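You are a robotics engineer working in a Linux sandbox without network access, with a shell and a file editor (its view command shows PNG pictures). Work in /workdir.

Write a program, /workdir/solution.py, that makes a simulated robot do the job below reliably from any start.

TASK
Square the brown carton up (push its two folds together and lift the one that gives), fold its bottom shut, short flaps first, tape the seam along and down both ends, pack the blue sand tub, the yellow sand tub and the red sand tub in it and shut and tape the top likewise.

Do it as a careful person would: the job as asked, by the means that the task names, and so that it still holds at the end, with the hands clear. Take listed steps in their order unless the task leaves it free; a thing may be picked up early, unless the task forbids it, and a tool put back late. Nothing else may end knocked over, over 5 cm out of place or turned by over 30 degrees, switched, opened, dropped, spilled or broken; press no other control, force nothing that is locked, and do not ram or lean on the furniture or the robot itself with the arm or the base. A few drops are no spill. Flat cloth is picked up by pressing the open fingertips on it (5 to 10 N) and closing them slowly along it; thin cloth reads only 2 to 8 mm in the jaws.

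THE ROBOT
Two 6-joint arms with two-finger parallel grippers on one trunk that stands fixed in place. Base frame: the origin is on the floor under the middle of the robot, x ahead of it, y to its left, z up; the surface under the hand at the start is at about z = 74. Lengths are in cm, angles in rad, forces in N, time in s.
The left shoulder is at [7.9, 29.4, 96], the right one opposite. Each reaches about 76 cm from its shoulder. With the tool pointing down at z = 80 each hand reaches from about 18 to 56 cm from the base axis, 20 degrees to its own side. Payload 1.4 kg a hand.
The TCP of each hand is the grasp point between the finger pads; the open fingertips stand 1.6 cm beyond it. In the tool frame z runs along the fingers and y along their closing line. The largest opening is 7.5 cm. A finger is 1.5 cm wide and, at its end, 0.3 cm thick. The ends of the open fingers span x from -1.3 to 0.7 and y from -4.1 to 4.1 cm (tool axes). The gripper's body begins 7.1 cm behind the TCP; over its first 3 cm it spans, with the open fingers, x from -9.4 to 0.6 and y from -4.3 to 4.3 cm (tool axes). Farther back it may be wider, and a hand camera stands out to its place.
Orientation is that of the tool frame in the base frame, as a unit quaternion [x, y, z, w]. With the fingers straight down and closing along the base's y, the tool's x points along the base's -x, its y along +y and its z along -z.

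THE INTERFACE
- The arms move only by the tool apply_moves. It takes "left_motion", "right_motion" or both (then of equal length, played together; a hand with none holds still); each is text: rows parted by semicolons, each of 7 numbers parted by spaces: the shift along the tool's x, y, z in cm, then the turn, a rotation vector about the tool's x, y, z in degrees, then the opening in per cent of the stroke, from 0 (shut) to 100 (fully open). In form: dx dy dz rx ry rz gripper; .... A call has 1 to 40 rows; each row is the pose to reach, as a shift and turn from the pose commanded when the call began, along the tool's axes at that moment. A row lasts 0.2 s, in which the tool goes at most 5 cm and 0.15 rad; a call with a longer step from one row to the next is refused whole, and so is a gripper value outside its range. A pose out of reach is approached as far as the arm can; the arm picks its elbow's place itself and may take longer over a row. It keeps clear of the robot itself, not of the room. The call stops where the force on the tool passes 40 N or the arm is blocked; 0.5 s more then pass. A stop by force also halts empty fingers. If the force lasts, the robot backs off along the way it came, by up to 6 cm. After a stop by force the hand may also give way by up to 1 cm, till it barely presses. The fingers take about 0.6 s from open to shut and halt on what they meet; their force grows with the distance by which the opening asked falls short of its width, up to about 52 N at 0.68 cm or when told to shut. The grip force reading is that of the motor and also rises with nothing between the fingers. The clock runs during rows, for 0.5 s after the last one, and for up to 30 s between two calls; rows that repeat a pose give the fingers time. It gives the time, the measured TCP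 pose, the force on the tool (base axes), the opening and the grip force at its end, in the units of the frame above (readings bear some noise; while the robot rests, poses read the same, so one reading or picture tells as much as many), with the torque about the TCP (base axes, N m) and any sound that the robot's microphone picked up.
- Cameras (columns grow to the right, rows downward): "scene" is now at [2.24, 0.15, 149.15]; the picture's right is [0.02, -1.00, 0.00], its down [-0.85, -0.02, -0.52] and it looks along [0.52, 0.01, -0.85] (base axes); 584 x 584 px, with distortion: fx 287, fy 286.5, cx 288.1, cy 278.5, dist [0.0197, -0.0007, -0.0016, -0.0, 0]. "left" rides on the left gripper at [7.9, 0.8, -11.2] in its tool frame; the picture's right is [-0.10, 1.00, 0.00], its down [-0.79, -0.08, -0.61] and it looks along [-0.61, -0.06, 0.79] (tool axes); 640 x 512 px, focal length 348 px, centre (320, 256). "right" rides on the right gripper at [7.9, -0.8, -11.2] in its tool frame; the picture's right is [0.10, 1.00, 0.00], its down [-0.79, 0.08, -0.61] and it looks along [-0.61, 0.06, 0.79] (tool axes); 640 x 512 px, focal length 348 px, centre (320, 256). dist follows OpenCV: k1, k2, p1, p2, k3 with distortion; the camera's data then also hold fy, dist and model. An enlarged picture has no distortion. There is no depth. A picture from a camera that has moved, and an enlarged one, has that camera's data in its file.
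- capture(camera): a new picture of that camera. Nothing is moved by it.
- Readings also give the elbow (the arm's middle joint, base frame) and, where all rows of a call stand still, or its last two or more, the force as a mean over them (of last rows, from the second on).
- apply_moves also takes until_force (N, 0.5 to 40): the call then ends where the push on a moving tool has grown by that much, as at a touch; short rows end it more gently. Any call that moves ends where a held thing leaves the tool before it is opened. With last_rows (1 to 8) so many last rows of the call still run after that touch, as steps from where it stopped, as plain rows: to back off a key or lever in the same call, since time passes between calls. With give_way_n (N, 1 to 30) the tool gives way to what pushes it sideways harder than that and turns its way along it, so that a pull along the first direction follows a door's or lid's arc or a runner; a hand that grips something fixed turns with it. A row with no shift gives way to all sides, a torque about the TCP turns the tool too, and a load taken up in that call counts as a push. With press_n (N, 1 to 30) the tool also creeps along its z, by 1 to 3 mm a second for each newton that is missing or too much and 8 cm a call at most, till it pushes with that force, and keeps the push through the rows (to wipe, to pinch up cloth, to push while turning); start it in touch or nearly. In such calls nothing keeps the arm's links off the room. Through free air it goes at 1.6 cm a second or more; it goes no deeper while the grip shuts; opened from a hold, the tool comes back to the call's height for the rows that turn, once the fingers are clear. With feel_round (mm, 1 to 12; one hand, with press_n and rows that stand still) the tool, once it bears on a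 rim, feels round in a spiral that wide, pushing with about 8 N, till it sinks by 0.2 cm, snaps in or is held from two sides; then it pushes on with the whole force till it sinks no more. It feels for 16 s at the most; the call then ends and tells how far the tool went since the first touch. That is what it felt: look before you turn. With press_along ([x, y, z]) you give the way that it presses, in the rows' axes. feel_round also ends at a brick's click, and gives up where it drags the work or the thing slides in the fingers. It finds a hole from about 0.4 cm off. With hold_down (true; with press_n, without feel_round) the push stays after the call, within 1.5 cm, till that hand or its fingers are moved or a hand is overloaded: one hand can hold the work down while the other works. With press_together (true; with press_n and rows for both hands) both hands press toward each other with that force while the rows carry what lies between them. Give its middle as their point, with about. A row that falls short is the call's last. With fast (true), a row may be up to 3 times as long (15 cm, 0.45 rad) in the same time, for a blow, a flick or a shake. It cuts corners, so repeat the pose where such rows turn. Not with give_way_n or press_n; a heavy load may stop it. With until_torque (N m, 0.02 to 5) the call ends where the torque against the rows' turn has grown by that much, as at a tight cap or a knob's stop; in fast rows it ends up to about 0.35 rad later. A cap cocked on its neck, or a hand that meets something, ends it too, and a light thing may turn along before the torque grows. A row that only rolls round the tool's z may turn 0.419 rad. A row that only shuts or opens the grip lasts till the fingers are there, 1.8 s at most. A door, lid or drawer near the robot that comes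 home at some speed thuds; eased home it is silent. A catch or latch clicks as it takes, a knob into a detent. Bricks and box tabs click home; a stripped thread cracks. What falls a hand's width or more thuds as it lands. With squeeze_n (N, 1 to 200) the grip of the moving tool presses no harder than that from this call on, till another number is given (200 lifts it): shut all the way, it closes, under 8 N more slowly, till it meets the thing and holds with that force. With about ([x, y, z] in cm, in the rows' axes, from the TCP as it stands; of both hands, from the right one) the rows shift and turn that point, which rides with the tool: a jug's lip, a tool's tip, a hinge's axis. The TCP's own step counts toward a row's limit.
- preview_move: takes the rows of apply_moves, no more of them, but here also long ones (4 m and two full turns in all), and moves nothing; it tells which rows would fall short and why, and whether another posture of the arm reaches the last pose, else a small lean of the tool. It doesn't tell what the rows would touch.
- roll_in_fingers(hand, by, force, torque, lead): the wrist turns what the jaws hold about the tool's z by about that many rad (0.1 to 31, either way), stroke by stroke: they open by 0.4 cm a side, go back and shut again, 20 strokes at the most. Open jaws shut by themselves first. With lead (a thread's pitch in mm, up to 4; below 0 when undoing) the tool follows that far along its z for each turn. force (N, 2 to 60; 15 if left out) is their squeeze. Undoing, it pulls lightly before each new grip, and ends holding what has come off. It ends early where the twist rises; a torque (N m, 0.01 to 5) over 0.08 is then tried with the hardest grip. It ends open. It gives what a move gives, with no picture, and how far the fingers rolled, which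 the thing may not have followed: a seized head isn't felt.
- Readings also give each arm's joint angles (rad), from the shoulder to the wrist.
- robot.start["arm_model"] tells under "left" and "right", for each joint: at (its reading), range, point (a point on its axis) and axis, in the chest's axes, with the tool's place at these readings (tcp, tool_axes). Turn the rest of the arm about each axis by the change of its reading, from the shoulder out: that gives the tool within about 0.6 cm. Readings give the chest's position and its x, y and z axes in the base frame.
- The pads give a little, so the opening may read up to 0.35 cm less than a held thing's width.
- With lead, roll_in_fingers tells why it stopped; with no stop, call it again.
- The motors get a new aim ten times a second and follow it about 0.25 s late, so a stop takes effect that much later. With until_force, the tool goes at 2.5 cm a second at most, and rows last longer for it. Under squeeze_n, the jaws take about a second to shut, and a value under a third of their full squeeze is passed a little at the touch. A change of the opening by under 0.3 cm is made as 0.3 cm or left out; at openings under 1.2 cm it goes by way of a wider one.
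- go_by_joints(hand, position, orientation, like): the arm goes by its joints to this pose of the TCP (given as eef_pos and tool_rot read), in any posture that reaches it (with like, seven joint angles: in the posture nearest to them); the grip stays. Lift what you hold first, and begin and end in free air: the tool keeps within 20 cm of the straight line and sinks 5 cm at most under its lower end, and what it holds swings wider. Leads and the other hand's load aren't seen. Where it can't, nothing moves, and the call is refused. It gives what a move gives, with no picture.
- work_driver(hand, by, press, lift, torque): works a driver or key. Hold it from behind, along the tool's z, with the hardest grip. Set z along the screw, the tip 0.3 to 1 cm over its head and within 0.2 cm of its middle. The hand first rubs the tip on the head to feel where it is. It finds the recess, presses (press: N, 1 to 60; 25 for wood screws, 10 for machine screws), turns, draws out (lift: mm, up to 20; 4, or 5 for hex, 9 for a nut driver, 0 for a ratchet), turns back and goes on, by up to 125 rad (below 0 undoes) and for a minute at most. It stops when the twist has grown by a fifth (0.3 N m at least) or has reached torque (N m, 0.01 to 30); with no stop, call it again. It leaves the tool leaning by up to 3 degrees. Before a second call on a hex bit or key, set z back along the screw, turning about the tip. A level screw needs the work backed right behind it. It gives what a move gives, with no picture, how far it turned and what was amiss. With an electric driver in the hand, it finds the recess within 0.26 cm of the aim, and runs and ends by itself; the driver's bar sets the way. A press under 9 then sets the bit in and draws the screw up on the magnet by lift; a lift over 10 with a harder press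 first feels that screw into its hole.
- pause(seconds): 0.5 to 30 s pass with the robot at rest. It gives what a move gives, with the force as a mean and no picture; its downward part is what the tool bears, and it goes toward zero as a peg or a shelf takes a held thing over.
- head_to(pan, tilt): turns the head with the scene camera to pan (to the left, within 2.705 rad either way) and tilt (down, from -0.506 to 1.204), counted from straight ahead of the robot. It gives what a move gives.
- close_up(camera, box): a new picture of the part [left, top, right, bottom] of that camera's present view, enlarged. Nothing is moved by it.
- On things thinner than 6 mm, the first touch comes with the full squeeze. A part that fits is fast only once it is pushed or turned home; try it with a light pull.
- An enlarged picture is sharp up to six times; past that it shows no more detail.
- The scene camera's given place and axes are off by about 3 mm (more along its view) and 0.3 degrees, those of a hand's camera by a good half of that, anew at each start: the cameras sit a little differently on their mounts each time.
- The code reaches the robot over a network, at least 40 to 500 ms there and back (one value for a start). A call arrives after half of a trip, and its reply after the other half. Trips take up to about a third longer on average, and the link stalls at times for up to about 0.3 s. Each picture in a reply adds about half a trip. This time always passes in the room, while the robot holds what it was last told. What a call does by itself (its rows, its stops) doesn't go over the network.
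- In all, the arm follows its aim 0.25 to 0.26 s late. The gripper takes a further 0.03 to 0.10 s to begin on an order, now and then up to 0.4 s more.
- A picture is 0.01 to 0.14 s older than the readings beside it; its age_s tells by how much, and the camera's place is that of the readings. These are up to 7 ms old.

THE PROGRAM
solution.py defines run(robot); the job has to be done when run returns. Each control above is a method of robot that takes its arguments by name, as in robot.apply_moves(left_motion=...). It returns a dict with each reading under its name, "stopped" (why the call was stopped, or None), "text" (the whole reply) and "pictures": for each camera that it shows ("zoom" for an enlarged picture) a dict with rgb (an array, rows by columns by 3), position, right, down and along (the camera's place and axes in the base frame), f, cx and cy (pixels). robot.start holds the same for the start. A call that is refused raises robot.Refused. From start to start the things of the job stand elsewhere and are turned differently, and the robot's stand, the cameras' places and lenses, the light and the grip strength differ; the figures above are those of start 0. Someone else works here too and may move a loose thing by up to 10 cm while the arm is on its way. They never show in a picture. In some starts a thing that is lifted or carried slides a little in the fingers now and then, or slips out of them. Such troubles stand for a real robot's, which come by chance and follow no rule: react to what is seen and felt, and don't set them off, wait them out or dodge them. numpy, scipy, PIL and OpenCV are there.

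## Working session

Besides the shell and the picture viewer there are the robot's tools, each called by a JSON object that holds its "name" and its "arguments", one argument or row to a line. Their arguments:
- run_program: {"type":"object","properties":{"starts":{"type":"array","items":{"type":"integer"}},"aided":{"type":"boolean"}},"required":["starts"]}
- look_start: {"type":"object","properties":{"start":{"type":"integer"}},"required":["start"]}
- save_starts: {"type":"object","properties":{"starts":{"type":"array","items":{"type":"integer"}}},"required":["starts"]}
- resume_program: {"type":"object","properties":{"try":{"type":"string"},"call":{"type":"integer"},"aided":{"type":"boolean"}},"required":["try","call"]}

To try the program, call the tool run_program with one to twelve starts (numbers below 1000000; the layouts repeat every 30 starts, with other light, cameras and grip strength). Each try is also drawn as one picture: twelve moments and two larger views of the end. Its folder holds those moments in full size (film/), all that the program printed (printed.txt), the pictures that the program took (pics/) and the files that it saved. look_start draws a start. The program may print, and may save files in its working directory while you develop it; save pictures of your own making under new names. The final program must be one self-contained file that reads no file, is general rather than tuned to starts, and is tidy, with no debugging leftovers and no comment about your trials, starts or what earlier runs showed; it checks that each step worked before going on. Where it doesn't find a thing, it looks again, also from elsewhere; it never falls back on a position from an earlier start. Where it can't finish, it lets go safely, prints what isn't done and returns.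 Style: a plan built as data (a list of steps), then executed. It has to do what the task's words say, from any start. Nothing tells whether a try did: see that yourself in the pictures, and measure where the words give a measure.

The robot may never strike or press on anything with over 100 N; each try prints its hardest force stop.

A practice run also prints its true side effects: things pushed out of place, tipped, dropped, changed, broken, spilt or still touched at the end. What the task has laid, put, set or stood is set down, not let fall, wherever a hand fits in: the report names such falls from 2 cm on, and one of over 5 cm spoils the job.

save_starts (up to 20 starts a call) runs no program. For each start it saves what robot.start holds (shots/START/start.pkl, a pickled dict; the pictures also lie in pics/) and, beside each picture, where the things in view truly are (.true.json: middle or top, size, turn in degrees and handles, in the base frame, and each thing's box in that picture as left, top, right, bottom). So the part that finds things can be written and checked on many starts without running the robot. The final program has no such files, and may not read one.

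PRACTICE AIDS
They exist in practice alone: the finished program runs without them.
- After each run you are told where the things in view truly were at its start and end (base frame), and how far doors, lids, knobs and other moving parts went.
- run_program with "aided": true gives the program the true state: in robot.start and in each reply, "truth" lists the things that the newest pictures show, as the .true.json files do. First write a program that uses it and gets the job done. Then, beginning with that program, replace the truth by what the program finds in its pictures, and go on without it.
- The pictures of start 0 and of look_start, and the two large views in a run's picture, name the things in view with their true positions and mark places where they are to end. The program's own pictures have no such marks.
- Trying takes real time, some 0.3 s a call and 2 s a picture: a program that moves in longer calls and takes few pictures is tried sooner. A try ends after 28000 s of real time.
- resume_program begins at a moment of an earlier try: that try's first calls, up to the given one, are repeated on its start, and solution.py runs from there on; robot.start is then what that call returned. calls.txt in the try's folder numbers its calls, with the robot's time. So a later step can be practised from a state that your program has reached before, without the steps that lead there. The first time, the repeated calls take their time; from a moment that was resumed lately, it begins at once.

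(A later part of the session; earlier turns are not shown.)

```bash
cd /workdir && for s in 1 53; do echo "#### $s"; grep -E "^==|ELBOW|PIN|OPENING|FAILED|TROUBLE|ANG|RECOVER|CARTON|BOX" runs/122_start$s/log.txt | cut -c1-170 | sed -n '9,200p'; done
```

```text
#### 1
   ANG Bbf=0 Btf=0 Bw=178 fbf=0 ftf=-0 lbf=0 ltf=0 lw=2 [46.5, -19.4, 74.2] -78.0 0
== 3 slide the flat carton into reach
   BOX flat (46.7 -19.4 99.4 3.3 0.0 0.0 0.0 0.0) misfit 0.02 err (-0.2 0.2 0.1) yaw -0.3 skew 2
   ANG Bbf=0 Btf=0 Bw=178 fbf=0 ftf=-0 lbf=0 ltf=0 lw=2 [46.9, -19.5, 74.2] -80.0 0
   BOX flat (51.7 -19.4 90.1 2.8 0.0 0.0 0.0 0.0) misfit 0.02 err (-0.1 0.1 0.1) yaw -0.5 skew 2
   ANG Bbf=0 Btf=0 Bw=178 fbf=0 ftf=0 lbf=0 ltf=0 lw=2 [51.8, -19.5, 74.2] -89.0 0
== 4 square the carton
   BOX flat (51.6 -19.4 90.2 3.2 0.0 0.0 0.0 0.0) misfit 0.02 err (-0.2 0.1 0.1) yaw -0.4 skew 2
   ANG Bbf=0 Btf=0 Bw=178 fbf=0 ftf=0 lbf=0 ltf=0 lw=2 [51.8, -19.5, 74.2] -89.0 0
   ELBOW 1.15 (5.6 -4.2 -7.1)
   PIN (3.1 -0.6 0.0) (-0.4 -0.3 -0.3)
   ANG Bbf=0 Btf=0 Bw=176 fbf=-0 ftf=0 lbf=0 ltf=0 lw=4 [52.7, -19.7, 74.2] -89.0 0
   OPENING (-0.6 2.6 5.1 -11.0) misfit 0.04
   ANG Bbf=0 Btf=0 Bw=175 fbf=-0 ftf=0 lbf=0 ltf=0 lw=5 rbf=0 [51.4, -16.2, 75.9] -88.0 9
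   OPENING (-0.3 3.1 7.2 -18.5) misfit 0.06
   ANG Bbf=0 Btf=0 Bw=175 fbf=-0 ftf=0 lbf=0 ltf=0 lw=5 rbf=0 [51.5, -15.4, 76.5] -88.0 12
   OPENING (0.3 3.9 8.1 -27.2) misfit 0.07
   ANG Bbf=0 Btf=0 Bw=175 fbf=-0 ftf=0 lbf=0 ltf=0 lw=5 rbf=0 [51.6, -14.3, 77.0] -88.0 15
   ANG Bbf=0 Btf=0 Bw=178 fbf=-0 ftf=0 lbf=0 ltf=0 lw=2 rbf=-0 [51.7, -14.4, 74.2] -87.0 0
TROUBLE test [('square', 1459)]
   ANG Bbf=0 Btf=0 Bw=178 fbf=-0 ftf=0 lbf=0 ltf=0 lw=2 rbf=-0 [51.7, -14.4, 74.2] -87.0 0
   BOX flat (51.4 -14.2 92.0 3.8 0.0 0.0 0.0 0.0) misfit 0.02 0.21 err (-0.3 0.2 0.2) yaw -0.4 skew 2
   ANG Bbf=0 Btf=0 Bw=178 fbf=-0 ftf=0 lbf=0 ltf=0 lw=2 rbf=-0 [51.7, -14.4, 74.2] -87.0 0
FAILED 4 square the carton
== 3 slide the flat carton into reach
   BOX flat (51.5 -14.3 92.1 3.4 0.0 0.0 0.0 0.0) misfit 0.02 err (-0.3 0.2 0.1) yaw -0.3 skew 2
   ANG Bbf=0 Btf=0 Bw=178 fbf=-0 ftf=0 lbf=0 ltf=0 lw=2 rbf=-0 [51.7, -14.4, 74.2] -87.0 0
   BOX flat (52.1 -18.5 90.1 3.6 0.0 0.0 0.0 0.0) misfit 0.02 err (-0.4 0.2 0.2) yaw -0.3 skew 2
   ANG Bbf=0 Btf=0 Bw=178 fbf=0 ftf=0 lbf=0 ltf=0 lw=2 rbf=-0 [52.5, -18.7, 74.2] -89.0 0
== 4 square the carton
   BOX flat (52.1 -18.5 90.1 3.6 0.0 0.0 0.0 0.0) misfit 0.02 err (-0.4 0.2 0.2) yaw -0.3 skew 2
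   ANG Bbf=0 Btf=0 Bw=178 fbf=0 ftf=0 lbf=0 ltf=0 lw=2 rbf=-0 [52.5, -18.7, 74.2] -89.0 0
   ELBOW 1.20 (5.6 -4.2 -7.1)
   PIN (2.7 -0.6 -0.2) (-0.4 -0.2 -0.3)
   ANG Bbf=0 Btf=0 Bw=178 fbf=0 ftf=0 lbf=0 ltf=0 lw=2 rbf=-0 [54.1, -15.7, 74.2] -95.0 0
TROUBLE the flat carton slid from under the left finger [('square', 1442)]
   ANG Bbf=0 Btf=0 Bw=178 fbf=0 ftf=0 lbf=0 ltf=0 lw=2 rbf=-0 [54.1, -15.7, 74.2] -95.0 0
   BOX flat (53.7 -15.5 84.4 3.9 0.0 0.0 0.0 0.0) misfit 0.02 0.25 err (-0.4 0.2 0.2) yaw -0.4 skew 2
   ANG Bbf=0 Btf=0 Bw=178 fbf=0 ftf=0 lbf=0 ltf=0 lw=2 rbf=-0 [54.1, -15.7, 74.2] -95.0 0
FAILED 4 square the carton
== 3 slide the flat carton into reach
   BOX flat (53.7 -15.5 84.4 3.9 0.0 0.0 0.0 0.0) misfit 0.02 err (-0.4 0.2 0.2) yaw -0.4 skew 2
   ANG Bbf=0 Btf=0 Bw=178 fbf=0 ftf=0 lbf=0 ltf=0 lw=2 rbf=-0 [54.1, -15.7, 74.2] -95.0 0
   BOX flat (52.5 -17.7 89.6 3.8 0.0 0.0 0.0 0.0) misfit 0.02 err (-0.4 0.2 0.2) yaw -0.5 skew 2
   ANG Bbf=0 Btf=0 Bw=178 fbf=0 ftf=0 lbf=0 ltf=0 lw=2 rbf=-0 [52.8, -17.9, 74.2] -90.0 0
== 4 square the carton
   BOX flat (52.8 -17.8 89.7 2.6 0.0 0.0 0.0 0.0) misfit 0.02 err (-0.1 0.1 0.0) yaw -0.4 skew 2
   ANG Bbf=0 Btf=0 Bw=178 fbf=0 ftf=0 lbf=0 ltf=0 lw=2 rbf=-0 [52.8, -17.9, 74.2] -90.0 0
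   ELBOW 1.25 (5.6 -4.3 -7.1)
   PIN (3.2 -0.8 0.1) (-0.5 -0.3 -0.4)
   ANG Bbf=0 Btf=0 Bw=176 fbf=-0 ftf=0 lbf=0 ltf=0 lw=4 rbf=-0 [54.0, -18.0, 74.2] -89.0 0
   OPENING (1.2 0.4 -0.9 2.8) misfit 0.04
   ANG Bbf=0 Btf=0 Bw=156 fbf=-0 ftf=0 lbf=0 ltf=0 lw=24 rbf=0 [53.8, -16.8, 75.3] -88.0 5
   OPENING (1.6 0.7 -1.3 -2.1) misfit 0.04
   ANG Bbf=0 Btf=0 Bw=147 fbf=-0 ftf=0 lbf=0 ltf=0 lw=33 rbf=0 [53.9, -16.8, 75.1] -88.0 4
   OPENING (1.0 0.7 1.1 -5.4) misfit 0.03
   ANG Bbf=0 Btf=0 Bw=137 fbf=-0 ftf=0 lbf=0 ltf=0 lw=43 rbf=0 [53.9, -16.8, 74.9] -88.0 3
   ANG Bbf=0 Btf=0 Bw=166 fbf=-0 ftf=0 lbf=0 ltf=0 lw=14 rbf=0 [53.8, -16.9, 74.2] -88.0 0
TROUBLE test [('square', 1459)]
   ANG Bbf=0 Btf=0 Bw=166 fbf=-0 ftf=0 lbf=0 ltf=0 lw=14 rbf=0 [53.8, -16.9, 74.2] -88.0 0
   BOX flat (54.3 -16.7 90.3 13.7 0.0 0.0 0.0 0.0) misfit 0.02 0.19 err (0.1 0.0 -0.1) yaw -0.3 skew 14
   ANG Bbf=0 Btf=0 Bw=166 fbf=-0 ftf=0 lbf=0 ltf=0 lw=14 rbf=0 [54.2, -16.8, 74.2] -89.0 0
FAILED 4 square the carton
== 3 slide the flat carton into reach
   BOX flat (54.3 -16.7 90.2 14.0 0.0 0.0 0.0 0.0) misfit 0.02 err (0.0 0.1 -0.0) yaw -0.4 skew 14
   ANG Bbf=0 Btf=0 Bw=166 fbf=-0 ftf=0 lbf=0 ltf=0 lw=14 rbf=0 [54.2, -16.8, 74.2] -89.0 0
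   BOX flat (51.8 -18.7 89.2 4.0 0.0 0.0 0.0 0.0) misfit 0.02 err (-0.3 0.1 0.1) yaw -0.2 skew 3
   ANG Bbf=0 Btf=0 Bw=177 fbf=0 ftf=0 lbf=0 ltf=0 lw=3 rbf=0 [52.1, -18.8, 74.2] -90.0 0
== 4 square the carton
   BOX flat (51.7 -18.7 89.1 4.4 0.0 0.0 0.0 0.0) misfit 0.02 err (-0.4 0.1 0.2) yaw -0.3 skew 3
   ANG Bbf=0 Btf=0 Bw=177 fbf=0 ftf=0 lbf=0 ltf=0 lw=3 rbf=0 [52.1, -18.8, 74.2] -90.0 0
   ELBOW 1.23 (5.5 -4.3 -7.1)
   PIN (2.6 -0.7 -0.2) (-0.5 -0.4 -0.2)
   ANG Bbf=0 Btf=0 Bw=175 fbf=0 ftf=0 lbf=0 ltf=0 lw=5 rbf=0 [53.3, -16.7, 74.2] -95.0 0
TROUBLE the flat carton slid from under the left finger [('square', 1442)]
   ANG Bbf=0 Btf=0 Bw=175 fbf=0 ftf=0 lbf=0 ltf=0 lw=5 rbf=0 [53.3, -16.7, 74.2] -95.0 0
   BOX flat (53.4 -16.6 84.2 5.9 0.0 0.0 0.0 0.0) misfit 0.02 0.25 err (-0.0 0.1 0.0) yaw -0.6 skew 6
   ANG Bbf=0 Btf=0 Bw=174 fbf=0 ftf=0 lbf=0 ltf=0 lw=6 rbf=0 [53.3, -16.7, 74.2] -95.0 0
FAILED 4 square the carton
== 3 slide the flat carton into reach
   BOX flat (53.4 -16.6 84.2 5.8 0.0 0.0 0.0 0.0) misfit 0.02 err (-0.0 0.1 0.0) yaw -0.6 skew 6
   ANG Bbf=0 Btf=0 Bw=174 fbf=0 ftf=0 lbf=0 ltf=0 lw=6 rbf=0 [53.3, -16.7, 74.2] -95.0 0
   BOX flat (51.9 -18.8 90.5 4.0 0.0 0.0 0.0 0.0) misfit 0.02 err (-0.3 0.1 0.2) yaw -0.6 skew 3
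   ANG Bbf=0 Btf=0 Bw=178 fbf=0 ftf=0 lbf=0 ltf=0 lw=2 rbf=0 [52.1, -18.9, 74.2] -89.0 0
== 4 square the carton
   BOX flat (51.8 -18.8 90.6 4.3 0.0 0.0 0.0 0.0) misfit 0.02 err (-0.4 0.1 0.2) yaw -0.5 skew 3
   ANG Bbf=0 Btf=0 Bw=178 fbf=0 ftf=0 lbf=0 ltf=0 lw=2 rbf=0 [52.1, -18.9, 74.2] -89.0 0
   ELBOW 1.18 (5.6 -4.2 -7.1)
   PIN (2.6 -0.6 -0.2) (-0.4 -0.3 -0.3)
   ANG Bbf=0 Btf=0 Bw=175 fbf=0 ftf=0 lbf=0 ltf=0 lw=5 rbf=0 [53.3, -16.6, 74.2] -94.0 0
TROUBLE the flat carton slid from under the left finger [('square', 1442)]
   ANG Bbf=0 Btf=0 Bw=175 fbf=0 ftf=0 lbf=0 ltf=0 lw=5 rbf=0 [53.3, -16.6, 74.2] -94.0 0
   BOX flat (53.3 -16.5 85.5 5.6 0.0 0.0 0.0 0.0) misfit 0.02 0.22 err (-0.1 0.1 0.0) yaw -0.5 skew 5
   ANG Bbf=0 Btf=0 Bw=175 fbf=0 ftf=0 lbf=0 ltf=0 lw=5 rbf=0 [53.3, -16.6, 74.2] -94.0 0
FAILED 4 square the carton
#### 53
   ANG Bbf=0 Btf=0 Bw=178 fbf=0 ftf=-0 lbf=0 ltf=0 lw=2 [41.4, -25.7, 74.2] -85.0 0
== 3 slide the flat carton into reach
   BOX flat (41.5 -26.2 94.5 3.0 0.0 0.0 0.0 0.0) misfit 0.02 err (0.1 -0.5 0.1) yaw -0.2 skew 2
   ANG Bbf=0 Btf=0 Bw=178 fbf=0 ftf=-0 lbf=0 ltf=0 lw=2 [41.4, -25.7, 74.2] -85.0 0
   BOX flat (51.5 -23.6 91.5 2.7 0.0 0.0 0.0 0.0) misfit 0.01 err (0.1 -0.5 0.1) yaw -0.1 skew 2
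   ANG Bbf=0 Btf=0 Bw=178 fbf=0 ftf=0 lbf=0 ltf=0 lw=2 [51.4, -23.1, 74.2] -88.0 0
== 4 square the carton
   BOX flat (51.4 -23.6 91.5 2.9 0.0 0.0 0.0 0.0) misfit 0.01 err (0.1 -0.5 0.1) yaw -0.1 skew 2
   ANG Bbf=0 Btf=0 Bw=178 fbf=0 ftf=0 lbf=0 ltf=0 lw=2 [51.4, -23.1, 74.2] -88.0 0
   ELBOW 0.94 (5.5 -4.9 -6.8)
   PIN (3.1 -0.5 0.1) (-0.3 -0.2 -0.3)
   ANG Bbf=0 Btf=0 Bw=175 fbf=-0 ftf=0 lbf=0 ltf=0 lw=5 [52.1, -23.1, 74.2] -87.0 0
   OPENING (0.5 1.6 3.5 -12.2) misfit 0.05
   ANG Bbf=0 Btf=0 Bw=175 fbf=-0 ftf=0 lbf=0 ltf=0 lw=5 rbf=0 [51.8, -20.8, 76.0] -88.0 9
   OPENING (1.6 2.0 3.1 -22.9) misfit 0.06
   ANG Bbf=0 Btf=0 Bw=175 fbf=-0 ftf=0 lbf=0 ltf=0 lw=5 rbf=0 [52.2, -20.1, 76.6] -89.0 13
   OPENING (2.4 2.8 4.5 -34.1) misfit 0.07
   ANG Bbf=0 Btf=0 Bw=175 fbf=-0 ftf=0 lbf=0 ltf=0 lw=5 rbf=0 [52.5, -19.2, 77.2] -90.0 16
   ANG Bbf=0 Btf=0 Bw=178 fbf=-0 ftf=0 lbf=0 ltf=0 lw=2 rbf=-0 [52.4, -19.6, 74.2] -90.0 0
TROUBLE test [('square', 1459)]
   ANG Bbf=0 Btf=0 Bw=178 fbf=-0 ftf=0 lbf=0 ltf=0 lw=2 rbf=-0 [52.4, -19.6, 74.2] -90.0 0
   BOX flat (52.6 -20.2 89.8 2.5 0.0 0.0 0.0 0.0) misfit 0.02 0.19 err (0.2 -0.6 0.0) yaw -0.2 skew 2
   ANG Bbf=0 Btf=0 Bw=178 fbf=-0 ftf=0 lbf=0 ltf=0 lw=2 rbf=-0 [52.4, -19.6, 74.2] -90.0 0
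FAILED 4 square the carton
== 3 slide the flat carton into reach
   BOX flat (52.5 -20.2 89.8 2.8 0.0 0.0 0.0 0.0) misfit 0.02 err (0.1 -0.5 0.1) yaw -0.2 skew 2
   ANG Bbf=0 Btf=0 Bw=178 fbf=-0 ftf=0 lbf=0 ltf=0 lw=2 rbf=-0 [52.4, -19.6, 74.2] -90.0 0
   BOX flat (52.4 -23.2 89.0 2.7 0.0 0.0 0.0 0.0) misfit 0.01 err (0.1 -0.5 0.1) yaw -0.1 skew 2
   ANG Bbf=0 Btf=0 Bw=178 fbf=0 ftf=0 lbf=0 ltf=0 lw=2 rbf=-0 [52.3, -22.6, 74.2] -91.0 0
== 4 square the carton
   BOX flat (52.4 -23.2 89.0 2.6 0.0 0.0 0.0 0.0) misfit 0.01 err (0.1 -0.5 0.0) yaw -0.0 skew 2
   ANG Bbf=0 Btf=0 Bw=178 fbf=0 ftf=0 lbf=0 ltf=0 lw=2 rbf=-0 [52.3, -22.6, 74.2] -91.0 0
   ELBOW 1.03 (5.2 -5.1 -6.8)
   PIN (3.2 -0.7 0.0) (-0.3 -0.2 -0.3)
   ANG Bbf=0 Btf=0 Bw=176 fbf=-0 ftf=0 lbf=0 ltf=0 lw=4 rbf=-0 [53.2, -22.7, 74.2] -90.0 0
   OPENING (2.9 0.5 -6.4 -4.5) misfit 0.06
   ANG Bbf=1 Btf=0 Bw=170 fbf=-0 ftf=0 lbf=0 ltf=0 lw=10 rbf=-0 [52.3, -20.5, 79.9] -85.0 26
   OPENING (2.1 3.4 1.8 -23.1) misfit 0.06
   ANG Bbf=1 Btf=0 Bw=175 fbf=-0 ftf=-0 lbf=0 ltf=0 lw=5 rbf=-0 [53.4, -18.5, 77.2] -91.0 9
   OPENING (2.4 5.9 -2.8 -48.4) misfit 0.03
   ANG Bbf=1 Btf=0 Bw=178 fbf=1 ftf=-0 lbf=-1 ltf=0 lw=2 rbf=-0 [53.8, -17.0, 74.9] -92.0 3
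   ANG Bbf=1 Btf=0 Bw=178 fbf=1 ftf=-0 lbf=-1 ltf=0 lw=2 rbf=-0 [53.8, -17.0, 74.9] -92.0 3
TROUBLE test [('square', 1459)]
   ANG Bbf=1 Btf=0 Bw=178 fbf=1 ftf=-0 lbf=-1 ltf=0 lw=2 rbf=-0 [53.8, -17.0, 74.9] -92.0 3
   BOX flat (54.3 -17.4 87.2 2.9 0.0 0.0 0.0 0.0) misfit 0.03 0.21 err (0.3 -0.4 -0.3) yaw -1.3 skew 2
   ANG Bbf=1 Btf=0 Bw=178 fbf=1 ftf=-0 lbf=-1 ltf=0 lw=2 rbf=-0 [53.8, -17.0, 74.9] -91.0 3
FAILED 4 square the carton
== 3 slide the flat carton into reach
   BOX flat (54.5 -17.4 87.0 2.2 0.0 0.0 0.0 0.0) misfit 0.03 err (0.5 -0.4 -0.4) yaw -1.5 skew 2
   ANG Bbf=1 Btf=0 Bw=178 fbf=1 ftf=-0 lbf=-1 ltf=0 lw=2 rbf=-0 [53.8, -17.0, 74.9] -91.0 3
TROUBLE a move was stopped: stopped in row 2 (left hand): the force on the tool passed its limit at 40 N (the readings are from after the stop); the commanded pose is now
   ANG Bbf=0 Btf=0 Bw=178 fbf=1 ftf=-0 lbf=-1 ltf=0 lw=2 rbf=0 [53.0, -19.9, 74.2] -89.0 0
   BOX flat (52.9 -20.4 90.5 3.7 0.0 0.0 0.0 0.0) misfit 0.02 err (-0.1 -0.5 0.2) yaw -0.0 skew 2
   ANG Bbf=0 Btf=0 Bw=178 fbf=1 ftf=-0 lbf=-1 ltf=0 lw=2 rbf=0 [53.0, -19.9, 74.2] -89.0 0
FAILED 3 slide the flat carton into reach
== 3 slide the flat carton into reach
   BOX flat (53.0 -20.4 90.5 3.2 0.0 0.0 0.0 0.0) misfit 0.02 err (-0.0 -0.5 0.1) yaw -0.1 skew 2
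   ANG Bbf=0 Btf=0 Bw=178 fbf=1 ftf=-0 lbf=-1 ltf=0 lw=2 rbf=0 [53.0, -19.9, 74.2] -89.0 0
   BOX flat (52.3 -23.1 89.2 3.1 0.0 0.0 0.0 0.0) misfit 0.01 err (0.0 -0.5 0.1) yaw -0.2 skew 2
   ANG Bbf=0 Btf=0 Bw=178 fbf=1 ftf=-0 lbf=-1 ltf=0 lw=2 rbf=0 [52.2, -22.6, 74.2] -91.0 0
== 4 square the carton
   BOX flat (52.4 -23.1 89.2 2.7 0.0 0.0 0.0 0.0) misfit 0.01 err (0.1 -0.5 0.1) yaw -0.2 skew 2
   ANG Bbf=0 Btf=0 Bw=178 fbf=1 ftf=-0 lbf=-1 ltf=0 lw=2 rbf=0 [52.2, -22.6, 74.2] -91.0 0
   ELBOW 1.03 (5.3 -5.1 -6.8)
   PIN (2.5 -0.6 -0.2) (-0.4 -0.2 -0.3)
   ANG Bbf=0 Btf=0 Bw=178 fbf=0 ftf=-0 lbf=-1 ltf=0 lw=2 rbf=0 [53.5, -19.8, 74.2] -94.0 0
TROUBLE the flat carton slid from under the left finger [('square', 1442)]
   ANG Bbf=0 Btf=0 Bw=178 fbf=0 ftf=-0 lbf=-1 ltf=0 lw=2 rbf=0 [53.5, -19.8, 74.2] -94.0 0
   BOX flat (53.4 -20.2 85.6 3.5 0.0 0.0 0.0 0.0) misfit 0.02 0.19 err (-0.0 -0.5 0.1) yaw -0.2 skew 2
   ANG Bbf=0 Btf=0 Bw=178 fbf=0 ftf=-0 lbf=-1 ltf=0 lw=2 rbf=0 [53.5, -19.8, 74.2] -94.0 0
FAILED 4 square the carton
== 3 slide the flat carton into reach
   BOX flat (53.5 -20.2 85.6 3.3 0.0 0.0 0.0 0.0) misfit 0.02 err (0.0 -0.5 0.1) yaw -0.2 skew 2
   ANG Bbf=0 Btf=0 Bw=178 fbf=0 ftf=-0 lbf=-1 ltf=0 lw=2 rbf=0 [53.5, -19.8, 74.2] -94.0 0
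   BOX flat (52.3 -23.0 90.4 2.8 0.0 0.0 0.0 0.0) misfit 0.01 err (0.1 -0.5 0.1) yaw -0.2 skew 2
   ANG Bbf=0 Btf=0 Bw=178 fbf=0 ftf=-0 lbf=-1 ltf=0 lw=2 rbf=0 [52.2, -22.5, 74.2] -89.0 0
== 4 square the carton
   BOX flat (52.2 -23.0 90.4 3.0 0.0 0.0 0.0 0.0) misfit 0.01 err (0.1 -0.5 0.1) yaw -0.1 skew 2
   ANG Bbf=0 Btf=0 Bw=178 fbf=0 ftf=-0 lbf=-1 ltf=0 lw=2 rbf=0 [52.2, -22.5, 74.2] -89.0 0
   ELBOW 1.01 (5.4 -5.0 -6.8)
   PIN (2.6 -0.6 -0.2) (-0.4 -0.2 -0.4)
   ANG Bbf=0 Btf=0 Bw=178 fbf=0 ftf=-0 lbf=-1 ltf=0 lw=2 rbf=0 [53.2, -19.5, 74.2] -93.0 0
TROUBLE the flat carton slid from under the left finger [('square', 1442)]
   ANG Bbf=0 Btf=0 Bw=178 fbf=0 ftf=-0 lbf=-1 ltf=0 lw=2 rbf=0 [53.2, -19.5, 74.2] -93.0 0
   BOX flat (53.2 -20.0 86.8 3.3 0.0 0.0 0.0 0.0) misfit 0.02 0.21 err (-0.0 -0.5 0.1) yaw -0.1 skew 2
   ANG Bbf=0 Btf=0 Bw=178 fbf=0 ftf=-0 lbf=-1 ltf=0 lw=2 rbf=0 [53.3, -19.5, 74.2] -93.0 0
FAILED 4 square the carton
```

```bash
cd /workdir; grep -n "def feel" -A32 src/*.py; grep -n "def follow" -A36 src/*.py; grep -n "^TIP\|^YIELD\|^BOARD\|^FLAP\|HALF_HEIGHT *=\|HALF_LENGTH.*=" src/a_base.py src/b_things.py
```

```text
36-- plan: flaps at s=90, then carry() (3-point squeeze on end walls: left closed tip, right open jaws cam-in, phi range -5..78) turns it to s=128 for taping; flip = carry twice (phi increasing). Tubs: left relays to y~0, right packs.
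37:- run 037: pin slid off strip when ff was applied in the air. Tip end face (lean 40) pins the lower layer's corner for slide heights 0.05..0.76; land diagonally first, then ff. Literal two-fold push is a dead centre (lever .03 cm/rad).
38-- run 040: square, stand, spread, short OK in new lib. Hand bodies really touch when sphere gap < ~1.5: keep >=3.
39-- run 041: long flaps + carry/turn OK (marks long, turn)
40-- run 043: anchor (6.5, 6.2, az yaw-221, tilt 68, roll -35), yaw 131: far wall OK; blade CUTS ('snap') when tilting from -55 to -40 on the wall; tail 6 cm. marks end, down
--
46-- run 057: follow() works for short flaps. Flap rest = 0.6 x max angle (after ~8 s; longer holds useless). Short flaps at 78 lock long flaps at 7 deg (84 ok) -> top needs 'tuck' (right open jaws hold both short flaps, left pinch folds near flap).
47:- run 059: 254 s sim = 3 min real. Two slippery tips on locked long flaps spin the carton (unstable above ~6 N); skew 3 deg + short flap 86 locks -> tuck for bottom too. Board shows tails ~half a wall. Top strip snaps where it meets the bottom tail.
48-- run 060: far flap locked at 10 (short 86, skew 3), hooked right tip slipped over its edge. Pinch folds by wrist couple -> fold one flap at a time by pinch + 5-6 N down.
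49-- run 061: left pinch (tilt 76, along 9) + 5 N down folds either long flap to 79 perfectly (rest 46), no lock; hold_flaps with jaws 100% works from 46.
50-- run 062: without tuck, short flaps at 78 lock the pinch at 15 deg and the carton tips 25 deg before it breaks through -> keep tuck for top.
--
--
76-- run 114: FINAL v2 unaided 161..169 = 9/9 (163 red tub moved; 168: two 40 N force stops in 'lay the gun ready for the bottom')
77:- FINAL v3 = tmp/final_v3.py (grasp_ease prefers bent elbow). runs 116-118 unaided (170-200, 204, 209, 228; not 174, 179) = 31/32: 197 failed (pin did not hold 3x, flat slid 13 cm in the arc, tray pushed). 198 red slip, 209 tape no stick once, 180 blue slip x2, 192 blue moved, 194 gun+blue slip, 172 gun slip
src/a_base.py:376:    def feel(self, arm, place):
src/a_base.py-377-        """From just above a surface, lower a hand by a slowly growing push, and return the height at which it bears."""
src/a_base.py-378-        for _ in range(5):
src/a_base.py-379-            self.move(**{arm.name: [Way(place, force=-push * Z) for push in np.linspace(0, 7, 11)]}, step=0.6)
src/a_base.py-380-            sunk, place = (place - arm.at())[2], arm.at()
src/a_base.py-381-            if sunk < 0.5:
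src/a_base.py-382-                return place[2] + YIELD
src/a_base.py-383-        raise Trouble('there is nothing under the %s hand' % arm.name)
src/a_base.py-384-
src/a_base.py-385-    @staticmethod
src/a_base.py-386-    def row_count(arm, a, b, step, swing):
src/a_base.py-387-        push = norm(b.force - a.force)
src/a_base.py-388-        shift = max(norm(b.p - a.p) / step, norm(b.p - a.p - (b.R - a.R) @ arm.point) / 3.5)
src/a_base.py-389-        return max(1, math.ceil(max(shift + push / 2, norm(rotvec(a.R.T @ b.R)) / swing + push / 4) - 1e-6))
src/a_base.py-390-
src/a_base.py-391-    @staticmethod
src/a_base.py-392-    def commands(arm, rows):
src/a_base.py-393-        """Each row with the pose that has to be commanded for it."""
src/a_base.py-394-        q, out = arm.q, []
src/a_base.py-395-        for row in rows:
src/a_base.py-396-            q = arm.closest(row.p - row.R @ arm.point, row.R, q)
src/a_base.py-397-            dev_row(arm, q, min((q - arm.low).min(), (arm.high - q).min()))  #DEV
src/a_base.py-398-            out.append((row, arm.command_for(q, row.force)))
src/a_base.py-399-        return out
src/a_base.py-400-
src/a_base.py-401-    @staticmethod
src/a_base.py-402-    def divided(plans):
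src/a_base.py-403-        """Split any row whose command is too far from the one before it."""
src/a_base.py-404-        out = {arm: [(None, arm.command)] for arm in plans}
src/a_base.py-405-        for rows in zip(*plans.values()):
src/a_base.py-406-            jumps = [(arm, row, *out[arm][-1][1], *command) for arm, (row, command) in zip(plans, rows)]
src/a_base.py-407-            count = 1 + int(max(max(norm(p - p0) / 4.9, norm(rotvec(R0.T @ R)) / 0.147) for _, _, p0, R0, p, R in jumps))
src/a_base.py-408-            for arm, row, p0, R0, p, R in jumps:
src/a_base.py:364:    def follow(self, only=1, **ways):
src/a_base.py-365-        """Take hands through waypoints, making up at each for how far the soft arms fell short (only along some axes)."""
src/a_base.py-366-        extras = {hand: np.zeros(3) for hand in ways}
src/a_base.py-367-        DEV['quiet'] = 1  #DEV
src/a_base.py-368-        for row in zip(*ways.values()):
src/a_base.py-369-            self.move(step=1, **{hand: way._replace(p=way.p + extras[hand]) for hand, way in zip(ways, row)})
src/a_base.py-370-            dev_follow(self, ways, row, extras)  #DEV
src/a_base.py-371-            for hand, way in zip(ways, row):
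src/a_base.py-372-                extra = extras[hand] + 0.8 * only * (way.p - self.arms[hand].at())
src/a_base.py-373-                extras[hand] = extra / max(1, norm(extra) / 3)
src/a_base.py-374-        DEV['quiet'] = 0  #DEV
src/a_base.py-375-
src/a_base.py-376-    def feel(self, arm, place):
src/a_base.py-377-        """From just above a surface, lower a hand by a slowly growing push, and return the height at which it bears."""
src/a_base.py-378-        for _ in range(5):
src/a_base.py-379-            self.move(**{arm.name: [Way(place, force=-push * Z) for push in np.linspace(0, 7, 11)]}, step=0.6)
src/a_base.py-380-            sunk, place = (place - arm.at())[2], arm.at()
src/a_base.py-381-            if sunk < 0.5:
src/a_base.py-382-                return place[2] + YIELD
src/a_base.py-383-        raise Trouble('there is nothing under the %s hand' % arm.name)
src/a_base.py-384-
src/a_base.py-385-    @staticmethod
src/a_base.py-386-    def row_count(arm, a, b, step, swing):
src/a_base.py-387-        push = norm(b.force - a.force)
src/a_base.py-388-        shift = max(norm(b.p - a.p) / step, norm(b.p - a.p - (b.R - a.R) @ arm.point) / 3.5)
src/a_base.py-389-        return max(1, math.ceil(max(shift + push / 2, norm(rotvec(a.R.T @ b.R)) / swing + push / 4) - 1e-6))
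src/a_base.py-390-
src/a_base.py-391-    @staticmethod
src/a_base.py-392-    def commands(arm, rows):
src/a_base.py-393-        """Each row with the pose that has to be commanded for it."""
src/a_base.py-394-        q, out = arm.q, []
src/a_base.py-395-        for row in rows:
src/a_base.py-396-            q = arm.closest(row.p - row.R @ arm.point, row.R, q)
src/a_base.py-397-            dev_row(arm, q, min((q - arm.low).min(), (arm.high - q).min()))  #DEV
src/a_base.py-398-            out.append((row, arm.command_for(q, row.force)))
src/a_base.py-399-        return out
src/a_base.py-400-
src/a_base.py:103:TIP, TIP_EDGE = vec(-0.3, 0, 1.6), vec(0.7, 0, 1.6)
src/a_base.py:106:YIELD = 0.15
src/b_things.py:5:HALF_LENGTH, HALF_WIDTH, HALF_HEIGHT, FLAP, BOARD = 11.0, 7.5, 5.05, 7.5, 0.35
```

```bash
cd /workdir && for s in 1 53; do echo "#### $s"; grep -B16 -A2 " PIN" runs/122_start$s/log.txt | cut -c1-150; done
```

```text
#### 1
   OFF 0.42
t232 r (50.1 -46.6 80.0) e(-0.2 -0.0 0.3) w7.5 
   OFF 0.37
   CONFIRM (0.1 0.0 -0.2 -0.0) misfit 0.01 gain -0.00
t234 l (37.1 -21.0 75.0) e(-0.2 -0.1 0.1) w0.0 r (50.1 -46.6 75.0) e(-0.1 -0.3 0.4) w7.5 
t237 r (50.1 -46.6 74.7) e(-0.3 -0.2 -0.3) F(0.0 0.0 -7.0)lag 3.0*1.00 w7.5 
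t238 r (50.1 -46.6 74.3) e(-0.2 -0.1 0.3) w7.5 
t241 l (37.1 -21.0 74.7) e(-0.4 -0.0 -0.3) F(0.0 0.0 -7.0)lag 4.4*1.00 w0.0 
   F l miss (0.3 0.3 -0.1) extra (0.0 0.0 0.0)
   F l miss (0.1 0.2 -0.1) extra (0.0 0.0 -0.1)
   F l miss (0.1 0.0 0.0) extra (0.0 0.0 -0.2)
   F l miss (0.0 0.1 0.0) extra (0.0 0.0 -0.1)
   F l miss (0.0 0.1 -0.2) extra (0.0 0.0 -0.1)
   F l miss (0.0 0.2 -0.2) extra (0.0 0.0 -0.3)
t247 l (40.3 -21.0 73.6) e(-0.1 -0.6 1.2) w0.0 
t249 l (40.1 -21.6 74.9) e(-0.4 -0.3 -0.3) F(1.5 -2.7 -10.0)lag 5.5*1.00 w0.0 
   PIN (3.1 -0.6 0.0) (-0.4 -0.3 -0.3)
t251 r (50.1 -44.9 74.8) e(0.2 -0.3 -0.0) F(-0.0 4.0 0.0)lag 3.4*1.00 w7.5 
   ANG Bbf=0 Btf=0 Bw=176 fbf=-0 ftf=0 lbf=0 ltf=0 lw=4 [52.7, -19.7, 74.2] -89.0 0
--
   OFF 0.30
t330 r (50.7 -45.7 80.0) e(-0.0 -0.0 0.1) w7.5 
   OFF 0.15
   CONFIRM (0.1 0.1 -0.3 -0.1) misfit 0.01 gain 0.00
t332 l (37.6 -20.1 75.0) e(0.0 -0.3 0.6) w0.0 r (50.7 -45.7 75.0) e(0.1 -0.1 0.0) w7.5 
t335 r (50.7 -45.7 74.7) e(-0.2 -0.1 -0.3) F(0.0 0.0 -7.0)lag 3.1*1.00 w7.5 
t336 r (50.7 -45.7 74.3) e(-0.1 -0.1 0.3) w7.5 
t339 l (37.6 -20.1 74.7) e(-0.5 0.1 -0.4) F(0.0 0.0 -7.0)lag 4.2*1.00 w0.0 
   F l miss (0.1 -0.0 -0.0) extra (0.0 0.0 0.0)
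   F l miss (0.1 0.0 -0.0) extra (0.0 0.0 -0.0)
   F l miss (0.1 0.2 -0.3) extra (0.0 0.0 -0.1)
   F l miss (0.2 0.1 -0.0) extra (0.0 0.0 -0.3)
   F l miss (0.2 0.2 0.1) extra (0.0 0.0 -0.3)
   F l miss (0.3 0.2 0.1) extra (0.0 0.0 -0.2)
t346 l (40.8 -20.1 73.5) e(-0.5 -0.6 1.0) w0.0 
t347 l (40.3 -20.6 74.5) e(-0.4 -0.2 -0.3) F(1.5 -2.7 -10.0)lag 5.5*1.00 w0.0 
   PIN (2.7 -0.6 -0.2) (-0.4 -0.2 -0.3)
t349 r (50.7 -44.0 74.8) e(-0.9 2.3 -0.2) F(-0.0 4.0 0.0)lag 1.5*1.00 w7.5 
   ANG Bbf=0 Btf=0 Bw=178 fbf=0 ftf=0 lbf=0 ltf=0 lw=2 rbf=-0 [54.1, -15.7, 74.2] -95.0 0
--
   OFF 0.44
t419 r (51.1 -45.0 80.0) e(0.1 -0.3 0.3) w7.5 
   OFF 0.40
   CONFIRM (-0.1 0.0 0.0 0.3) misfit 0.02 gain 0.00
t421 l (38.3 -19.2 75.0) e(0.1 -0.2 0.3) w0.0 r (51.1 -45.0 75.0) e(0.2 -0.1 0.2) w7.5 
t424 r (51.1 -45.0 74.7) e(-0.2 -0.2 -0.3) F(0.0 0.0 -7.0)lag 3.1*1.00 w7.5 
t425 r (51.1 -45.0 74.2) e(0.1 -0.1 0.3) w7.5 
t428 l (38.3 -19.2 74.7) e(-0.4 0.1 -0.4) F(0.0 0.0 -7.0)lag 4.3*1.00 w0.0 
   F l miss (0.1 -0.1 0.1) extra (0.0 0.0 0.0)
   F l miss (0.1 -0.1 0.1) extra (0.0 0.0 0.1)
   F l miss (0.0 0.2 -0.5) extra (0.0 0.0 0.1)
   F l miss (0.1 -0.0 0.1) extra (0.0 0.0 -0.3)
   F l miss (0.0 0.1 -0.2) extra (0.0 0.0 -0.2)
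   F l miss (0.1 0.3 -0.2) extra (0.0 0.0 -0.3)
t435 l (41.5 -19.2 73.5) e(-0.0 -0.8 1.3) w0.0 
t436 l (41.4 -20.0 74.8) e(-0.5 -0.3 -0.4) F(1.5 -2.7 -10.0)lag 5.5*1.00 w0.0 
   PIN (3.2 -0.8 0.1) (-0.5 -0.3 -0.4)
t438 r (51.1 -43.3 74.7) e(0.4 -0.3 -0.1) F(0.0 4.0 0.0)lag 3.4*1.00 w7.5 
   ANG Bbf=0 Btf=0 Bw=176 fbf=-0 ftf=0 lbf=0 ltf=0 lw=4 rbf=-0 [54.0, -18.0, 74.2] -89.0 0
--
   OFF 0.32
t518 r (49.8 -45.9 80.0) e(0.0 -0.3 -0.0) w7.5 
   OFF 0.26
   CONFIRM (0.1 0.0 -0.2 -0.4) misfit 0.01 gain 0.00
t519 l (37.2 -20.0 75.0) e(-0.2 -0.3 0.4) w0.0 r (49.8 -45.9 75.0) e(0.0 -0.4 0.1) w7.5 
t522 r (49.8 -45.9 74.7) e(-0.3 -0.2 -0.3) F(0.0 0.0 -7.0)lag 3.0*1.00 w7.5 
t524 r (49.8 -45.9 74.3) e(-0.2 -0.0 0.3) w7.5 
t526 l (37.2 -20.0 74.7) e(-0.5 0.1 -0.4) F(0.0 0.0 -7.0)lag 4.3*1.00 w0.0 
   F l miss (0.0 0.0 -0.1) extra (0.0 0.0 0.0)
   F l miss (0.1 0.1 -0.1) extra (0.0 0.0 -0.1)
   F l miss (-0.0 0.1 0.0) extra (0.0 0.0 -0.1)
   F l miss (0.0 0.1 -0.1) extra (0.0 0.0 -0.1)
   F l miss (0.1 0.0 0.1) extra (0.0 0.0 -0.2)
   F l miss (0.2 0.1 0.1) extra (0.0 0.0 -0.2)
t533 l (40.4 -20.0 73.5) e(-0.6 -0.7 1.0) w0.0 
t535 l (39.9 -20.7 74.5) e(-0.5 -0.4 -0.2) F(1.5 -2.7 -10.0)lag 5.5*1.00 w0.0 
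   PIN (2.6 -0.7 -0.2) (-0.5 -0.4 -0.2)
t536 r (49.9 -44.2 74.8) e(-0.8 2.3 -0.0) F(0.1 4.0 0.0)lag 1.4*1.00 w7.5 
   ANG Bbf=0 Btf=0 Bw=175 fbf=0 ftf=0 lbf=0 ltf=0 lw=5 rbf=0 [53.3, -16.7, 74.2] -95.0 0
--
   OFF 0.24
t606 r (50.5 -46.0 80.0) e(-0.2 -0.2 0.2) w7.5 
   OFF 0.34
   CONFIRM (0.1 0.0 -0.2 0.0) misfit 0.02 gain 0.00
t608 l (37.3 -20.4 75.0) e(0.1 -0.1 0.1) w0.0 r (50.5 -46.0 75.0) e(-0.2 -0.3 0.1) w7.5 
t611 r (50.5 -46.0 74.7) e(-0.3 -0.4 -0.3) F(0.0 0.0 -7.0)lag 3.1*1.00 w7.5 
t612 r (50.5 -46.0 74.2) e(-0.2 -0.1 0.3) w7.5 
t615 l (37.3 -20.4 74.7) e(-0.2 0.1 -0.4) F(0.0 0.0 -7.0)lag 4.4*1.00 w0.0 
   F l miss (0.0 0.0 -0.0) extra (0.0 0.0 0.0)
   F l miss (0.0 0.0 -0.0) extra (0.0 0.0 -0.0)
   F l miss (0.2 0.4 -0.4) extra (0.0 0.0 -0.1)
   F l miss (0.2 0.1 0.1) extra (0.0 0.0 -0.4)
   F l miss (0.1 0.1 0.0) extra (0.0 0.0 -0.3)
   F l miss (0.2 0.1 0.1) extra (0.0 0.0 -0.3)
t622 l (40.5 -20.4 73.6) e(-0.6 -0.7 1.0) w0.0 
t624 l (39.9 -21.1 74.6) e(-0.4 -0.3 -0.3) F(1.5 -2.7 -10.0)lag 5.4*1.00 w0.0 
   PIN (2.6 -0.6 -0.2) (-0.4 -0.3 -0.3)
t625 r (50.5 -44.3 74.7) e(-0.8 2.3 -0.1) F(-0.0 4.0 0.0)lag 1.4*1.00 w7.5 
   ANG Bbf=0 Btf=0 Bw=175 fbf=0 ftf=0 lbf=0 ltf=0 lw=5 rbf=0 [53.3, -16.6, 74.2] -94.0 0
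#### 53
   OFF 0.17
t235 r (50.6 -50.8 80.0) e(-0.2 0.1 0.1) w7.5 
   OFF 0.20
   CONFIRM (-0.0 0.0 -0.2 0.3) misfit 0.02 gain 0.00
t237 l (37.0 -25.5 75.0) e(-0.1 -0.0 0.2) w0.0 r (50.6 -50.8 75.0) e(0.1 -0.1 0.3) w7.5 
t240 r (50.6 -50.8 74.7) e(-0.2 -0.1 -0.3) F(0.0 0.0 -7.0)lag 3.3*1.00 w7.4 
t241 r (50.6 -50.8 74.2) e(-0.0 -0.1 0.3) w7.5 
t244 l (37.0 -25.5 74.7) e(-0.3 0.1 -0.4) F(0.0 0.0 -7.0)lag 5.9*1.00 w0.0 
   F l miss (-0.0 0.3 -0.3) extra (0.0 0.0 0.0)
   F l miss (-0.0 0.3 -0.0) extra (0.0 0.0 -0.3)
   F l miss (0.1 0.1 0.1) extra (0.0 0.0 -0.3)
   F l miss (0.1 0.2 -0.1) extra (0.0 0.0 -0.2)
   F l miss (0.1 0.2 0.0) extra (0.0 0.0 -0.3)
   F l miss (0.2 0.2 -0.1) extra (0.0 0.0 -0.3)
t251 l (40.2 -25.4 73.5) e(-0.1 -0.6 1.3) w0.0 
t253 l (40.1 -26.0 74.8) e(-0.3 -0.2 -0.3) F(1.6 -2.7 -10.0)lag 7.3*1.00 w0.0 
   PIN (3.1 -0.5 0.1) (-0.3 -0.2 -0.3)
t254 r (50.6 -49.1 74.7) e(0.1 0.1 0.0) F(-0.1 4.0 0.0)lag 3.7*1.00 w7.5 
   ANG Bbf=0 Btf=0 Bw=175 fbf=-0 ftf=0 lbf=0 ltf=0 lw=5 [52.1, -23.1, 74.2] -87.0 0
--
   OFF 0.41
t334 r (50.4 -50.3 80.0) e(-0.2 -0.1 0.1) w7.5 
   OFF 0.22
   CONFIRM (-0.0 0.0 -0.2 0.2) misfit 0.02 gain 0.00
t336 l (37.9 -24.4 75.0) e(-0.0 -0.1 0.4) w0.0 r (50.4 -50.3 75.0) e(0.1 -0.2 0.0) w7.5 
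t338 r (50.4 -50.3 74.7) e(-0.1 -0.2 -0.3) F(0.0 0.0 -7.0)lag 3.4*1.00 w7.5 
t340 r (50.4 -50.3 74.3) e(0.0 -0.0 0.2) w7.5 
t343 l (37.9 -24.4 74.7) e(-0.3 0.2 -0.4) F(0.0 0.0 -7.0)lag 5.9*1.00 w0.0 
   F l miss (0.1 -0.0 -0.1) extra (0.0 0.0 0.0)
   F l miss (0.0 0.0 -0.1) extra (0.0 0.0 -0.1)
   F l miss (0.1 0.2 -0.1) extra (0.0 0.0 -0.1)
   F l miss (0.1 0.1 0.0) extra (0.0 0.0 -0.3)
   F l miss (0.0 0.1 -0.1) extra (0.0 0.0 -0.3)
   F l miss (0.2 0.2 -0.1) extra (0.0 0.0 -0.3)
t349 l (41.1 -24.5 73.5) e(-0.0 -0.6 1.2) w0.0 
t351 l (41.0 -25.1 74.7) e(-0.3 -0.2 -0.3) F(1.5 -2.7 -10.0)lag 7.4*1.00 w0.0 
   PIN (3.2 -0.7 0.0) (-0.3 -0.2 -0.3)
t353 r (50.5 -48.6 74.8) e(0.3 -0.1 -0.1) F(0.1 4.0 0.0)lag 3.8*1.00 w7.5 
   ANG Bbf=0 Btf=0 Bw=176 fbf=-0 ftf=0 lbf=0 ltf=0 lw=4 rbf=-0 [53.2, -22.7, 74.2] -90.0 0
--
   OFF 0.10
t469 r (50.5 -50.3 80.0) e(-0.1 -0.1 0.1) w7.5 
   OFF 0.14
   CONFIRM (-0.1 0.0 -0.1 0.4) misfit 0.02 gain -0.00
t471 l (37.8 -24.4 75.0) e(-0.2 -0.1 0.5) w0.0 r (50.5 -50.3 75.0) e(0.1 -0.1 0.3) w7.5 
t474 r (50.5 -50.3 74.7) e(-0.3 -0.1 -0.3) F(0.0 0.0 -7.0)lag 3.3*1.00 w7.5 
t475 r (50.5 -50.3 74.2) e(-0.1 -0.1 0.3) w7.5 
t478 l (37.8 -24.4 74.7) e(-0.2 0.3 -0.5) F(0.0 0.0 -7.0)lag 5.9*1.00 w0.0 
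   F l miss (0.2 -0.1 0.0) extra (0.0 0.0 0.0)
   F l miss (0.1 -0.1 0.1) extra (0.0 0.0 0.0)
   F l miss (0.2 0.1 -0.4) extra (0.0 0.0 0.1)
   F l miss (-0.0 0.1 -0.1) extra (0.0 0.0 -0.2)
   F l miss (0.1 0.0 -0.1) extra (0.0 0.0 -0.3)
   F l miss (0.3 0.2 0.1) extra (0.0 0.0 -0.4)
t485 l (41.0 -24.5 73.5) e(-0.7 -0.6 1.0) w0.0 
t486 l (40.4 -25.1 74.4) e(-0.4 -0.2 -0.3) F(1.5 -2.7 -10.0)lag 7.3*1.00 w0.0 
   PIN (2.5 -0.6 -0.2) (-0.4 -0.2 -0.3)
t488 r (50.5 -48.6 74.7) e(-0.7 2.4 -0.2) F(0.1 4.0 0.0)lag 1.6*1.00 w7.5 
   ANG Bbf=0 Btf=0 Bw=178 fbf=0 ftf=-0 lbf=-1 ltf=0 lw=2 rbf=0 [53.5, -19.8, 74.2] -94.0 0
--
   OFF 0.27
t559 r (50.9 -50.2 80.0) e(-0.1 -0.1 0.0) w7.5 
   OFF 0.15
   CONFIRM (0.0 -0.0 -0.0 -0.1) misfit 0.02 gain 0.00
t561 l (37.7 -24.6 75.0) e(-0.2 0.1 -0.0) w0.0 r (50.9 -50.2 75.0) e(0.0 -0.2 0.3) w7.5 
t563 r (50.9 -50.2 74.7) e(-0.3 -0.1 -0.3) F(0.0 0.0 -7.0)lag 3.3*1.00 w7.5 
t565 r (50.9 -50.2 74.2) e(-0.1 -0.0 0.4) w7.5 
t568 l (37.7 -24.6 74.7) e(-0.3 0.2 -0.5) F(0.0 0.0 -7.0)lag 5.9*1.00 w0.0 
   F l miss (0.2 -0.0 0.1) extra (0.0 0.0 0.0)
   F l miss (0.1 -0.0 0.0) extra (0.0 0.0 0.1)
   F l miss (0.0 0.1 -0.3) extra (0.0 0.0 0.1)
   F l miss (0.1 0.0 -0.1) extra (0.0 0.0 -0.1)
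   F l miss (0.1 0.0 0.0) extra (0.0 0.0 -0.2)
   F l miss (0.2 0.2 0.0) extra (0.0 0.0 -0.2)
t574 l (40.9 -24.5 73.5) e(-0.6 -0.6 1.0) w0.0 
t576 l (40.3 -25.2 74.5) e(-0.4 -0.2 -0.4) F(1.5 -2.7 -10.0)lag 7.2*1.00 w0.0 
   PIN (2.6 -0.6 -0.2) (-0.4 -0.2 -0.4)
t578 r (50.9 -48.5 74.7) e(-0.8 2.4 -0.2) F(-0.0 4.0 0.0)lag 1.7*1.00 w7.5 
   ANG Bbf=0 Btf=0 Bw=178 fbf=0 ftf=-0 lbf=-1 ltf=0 lw=2 rbf=0 [53.2, -19.5, 74.2] -93.0 0
```

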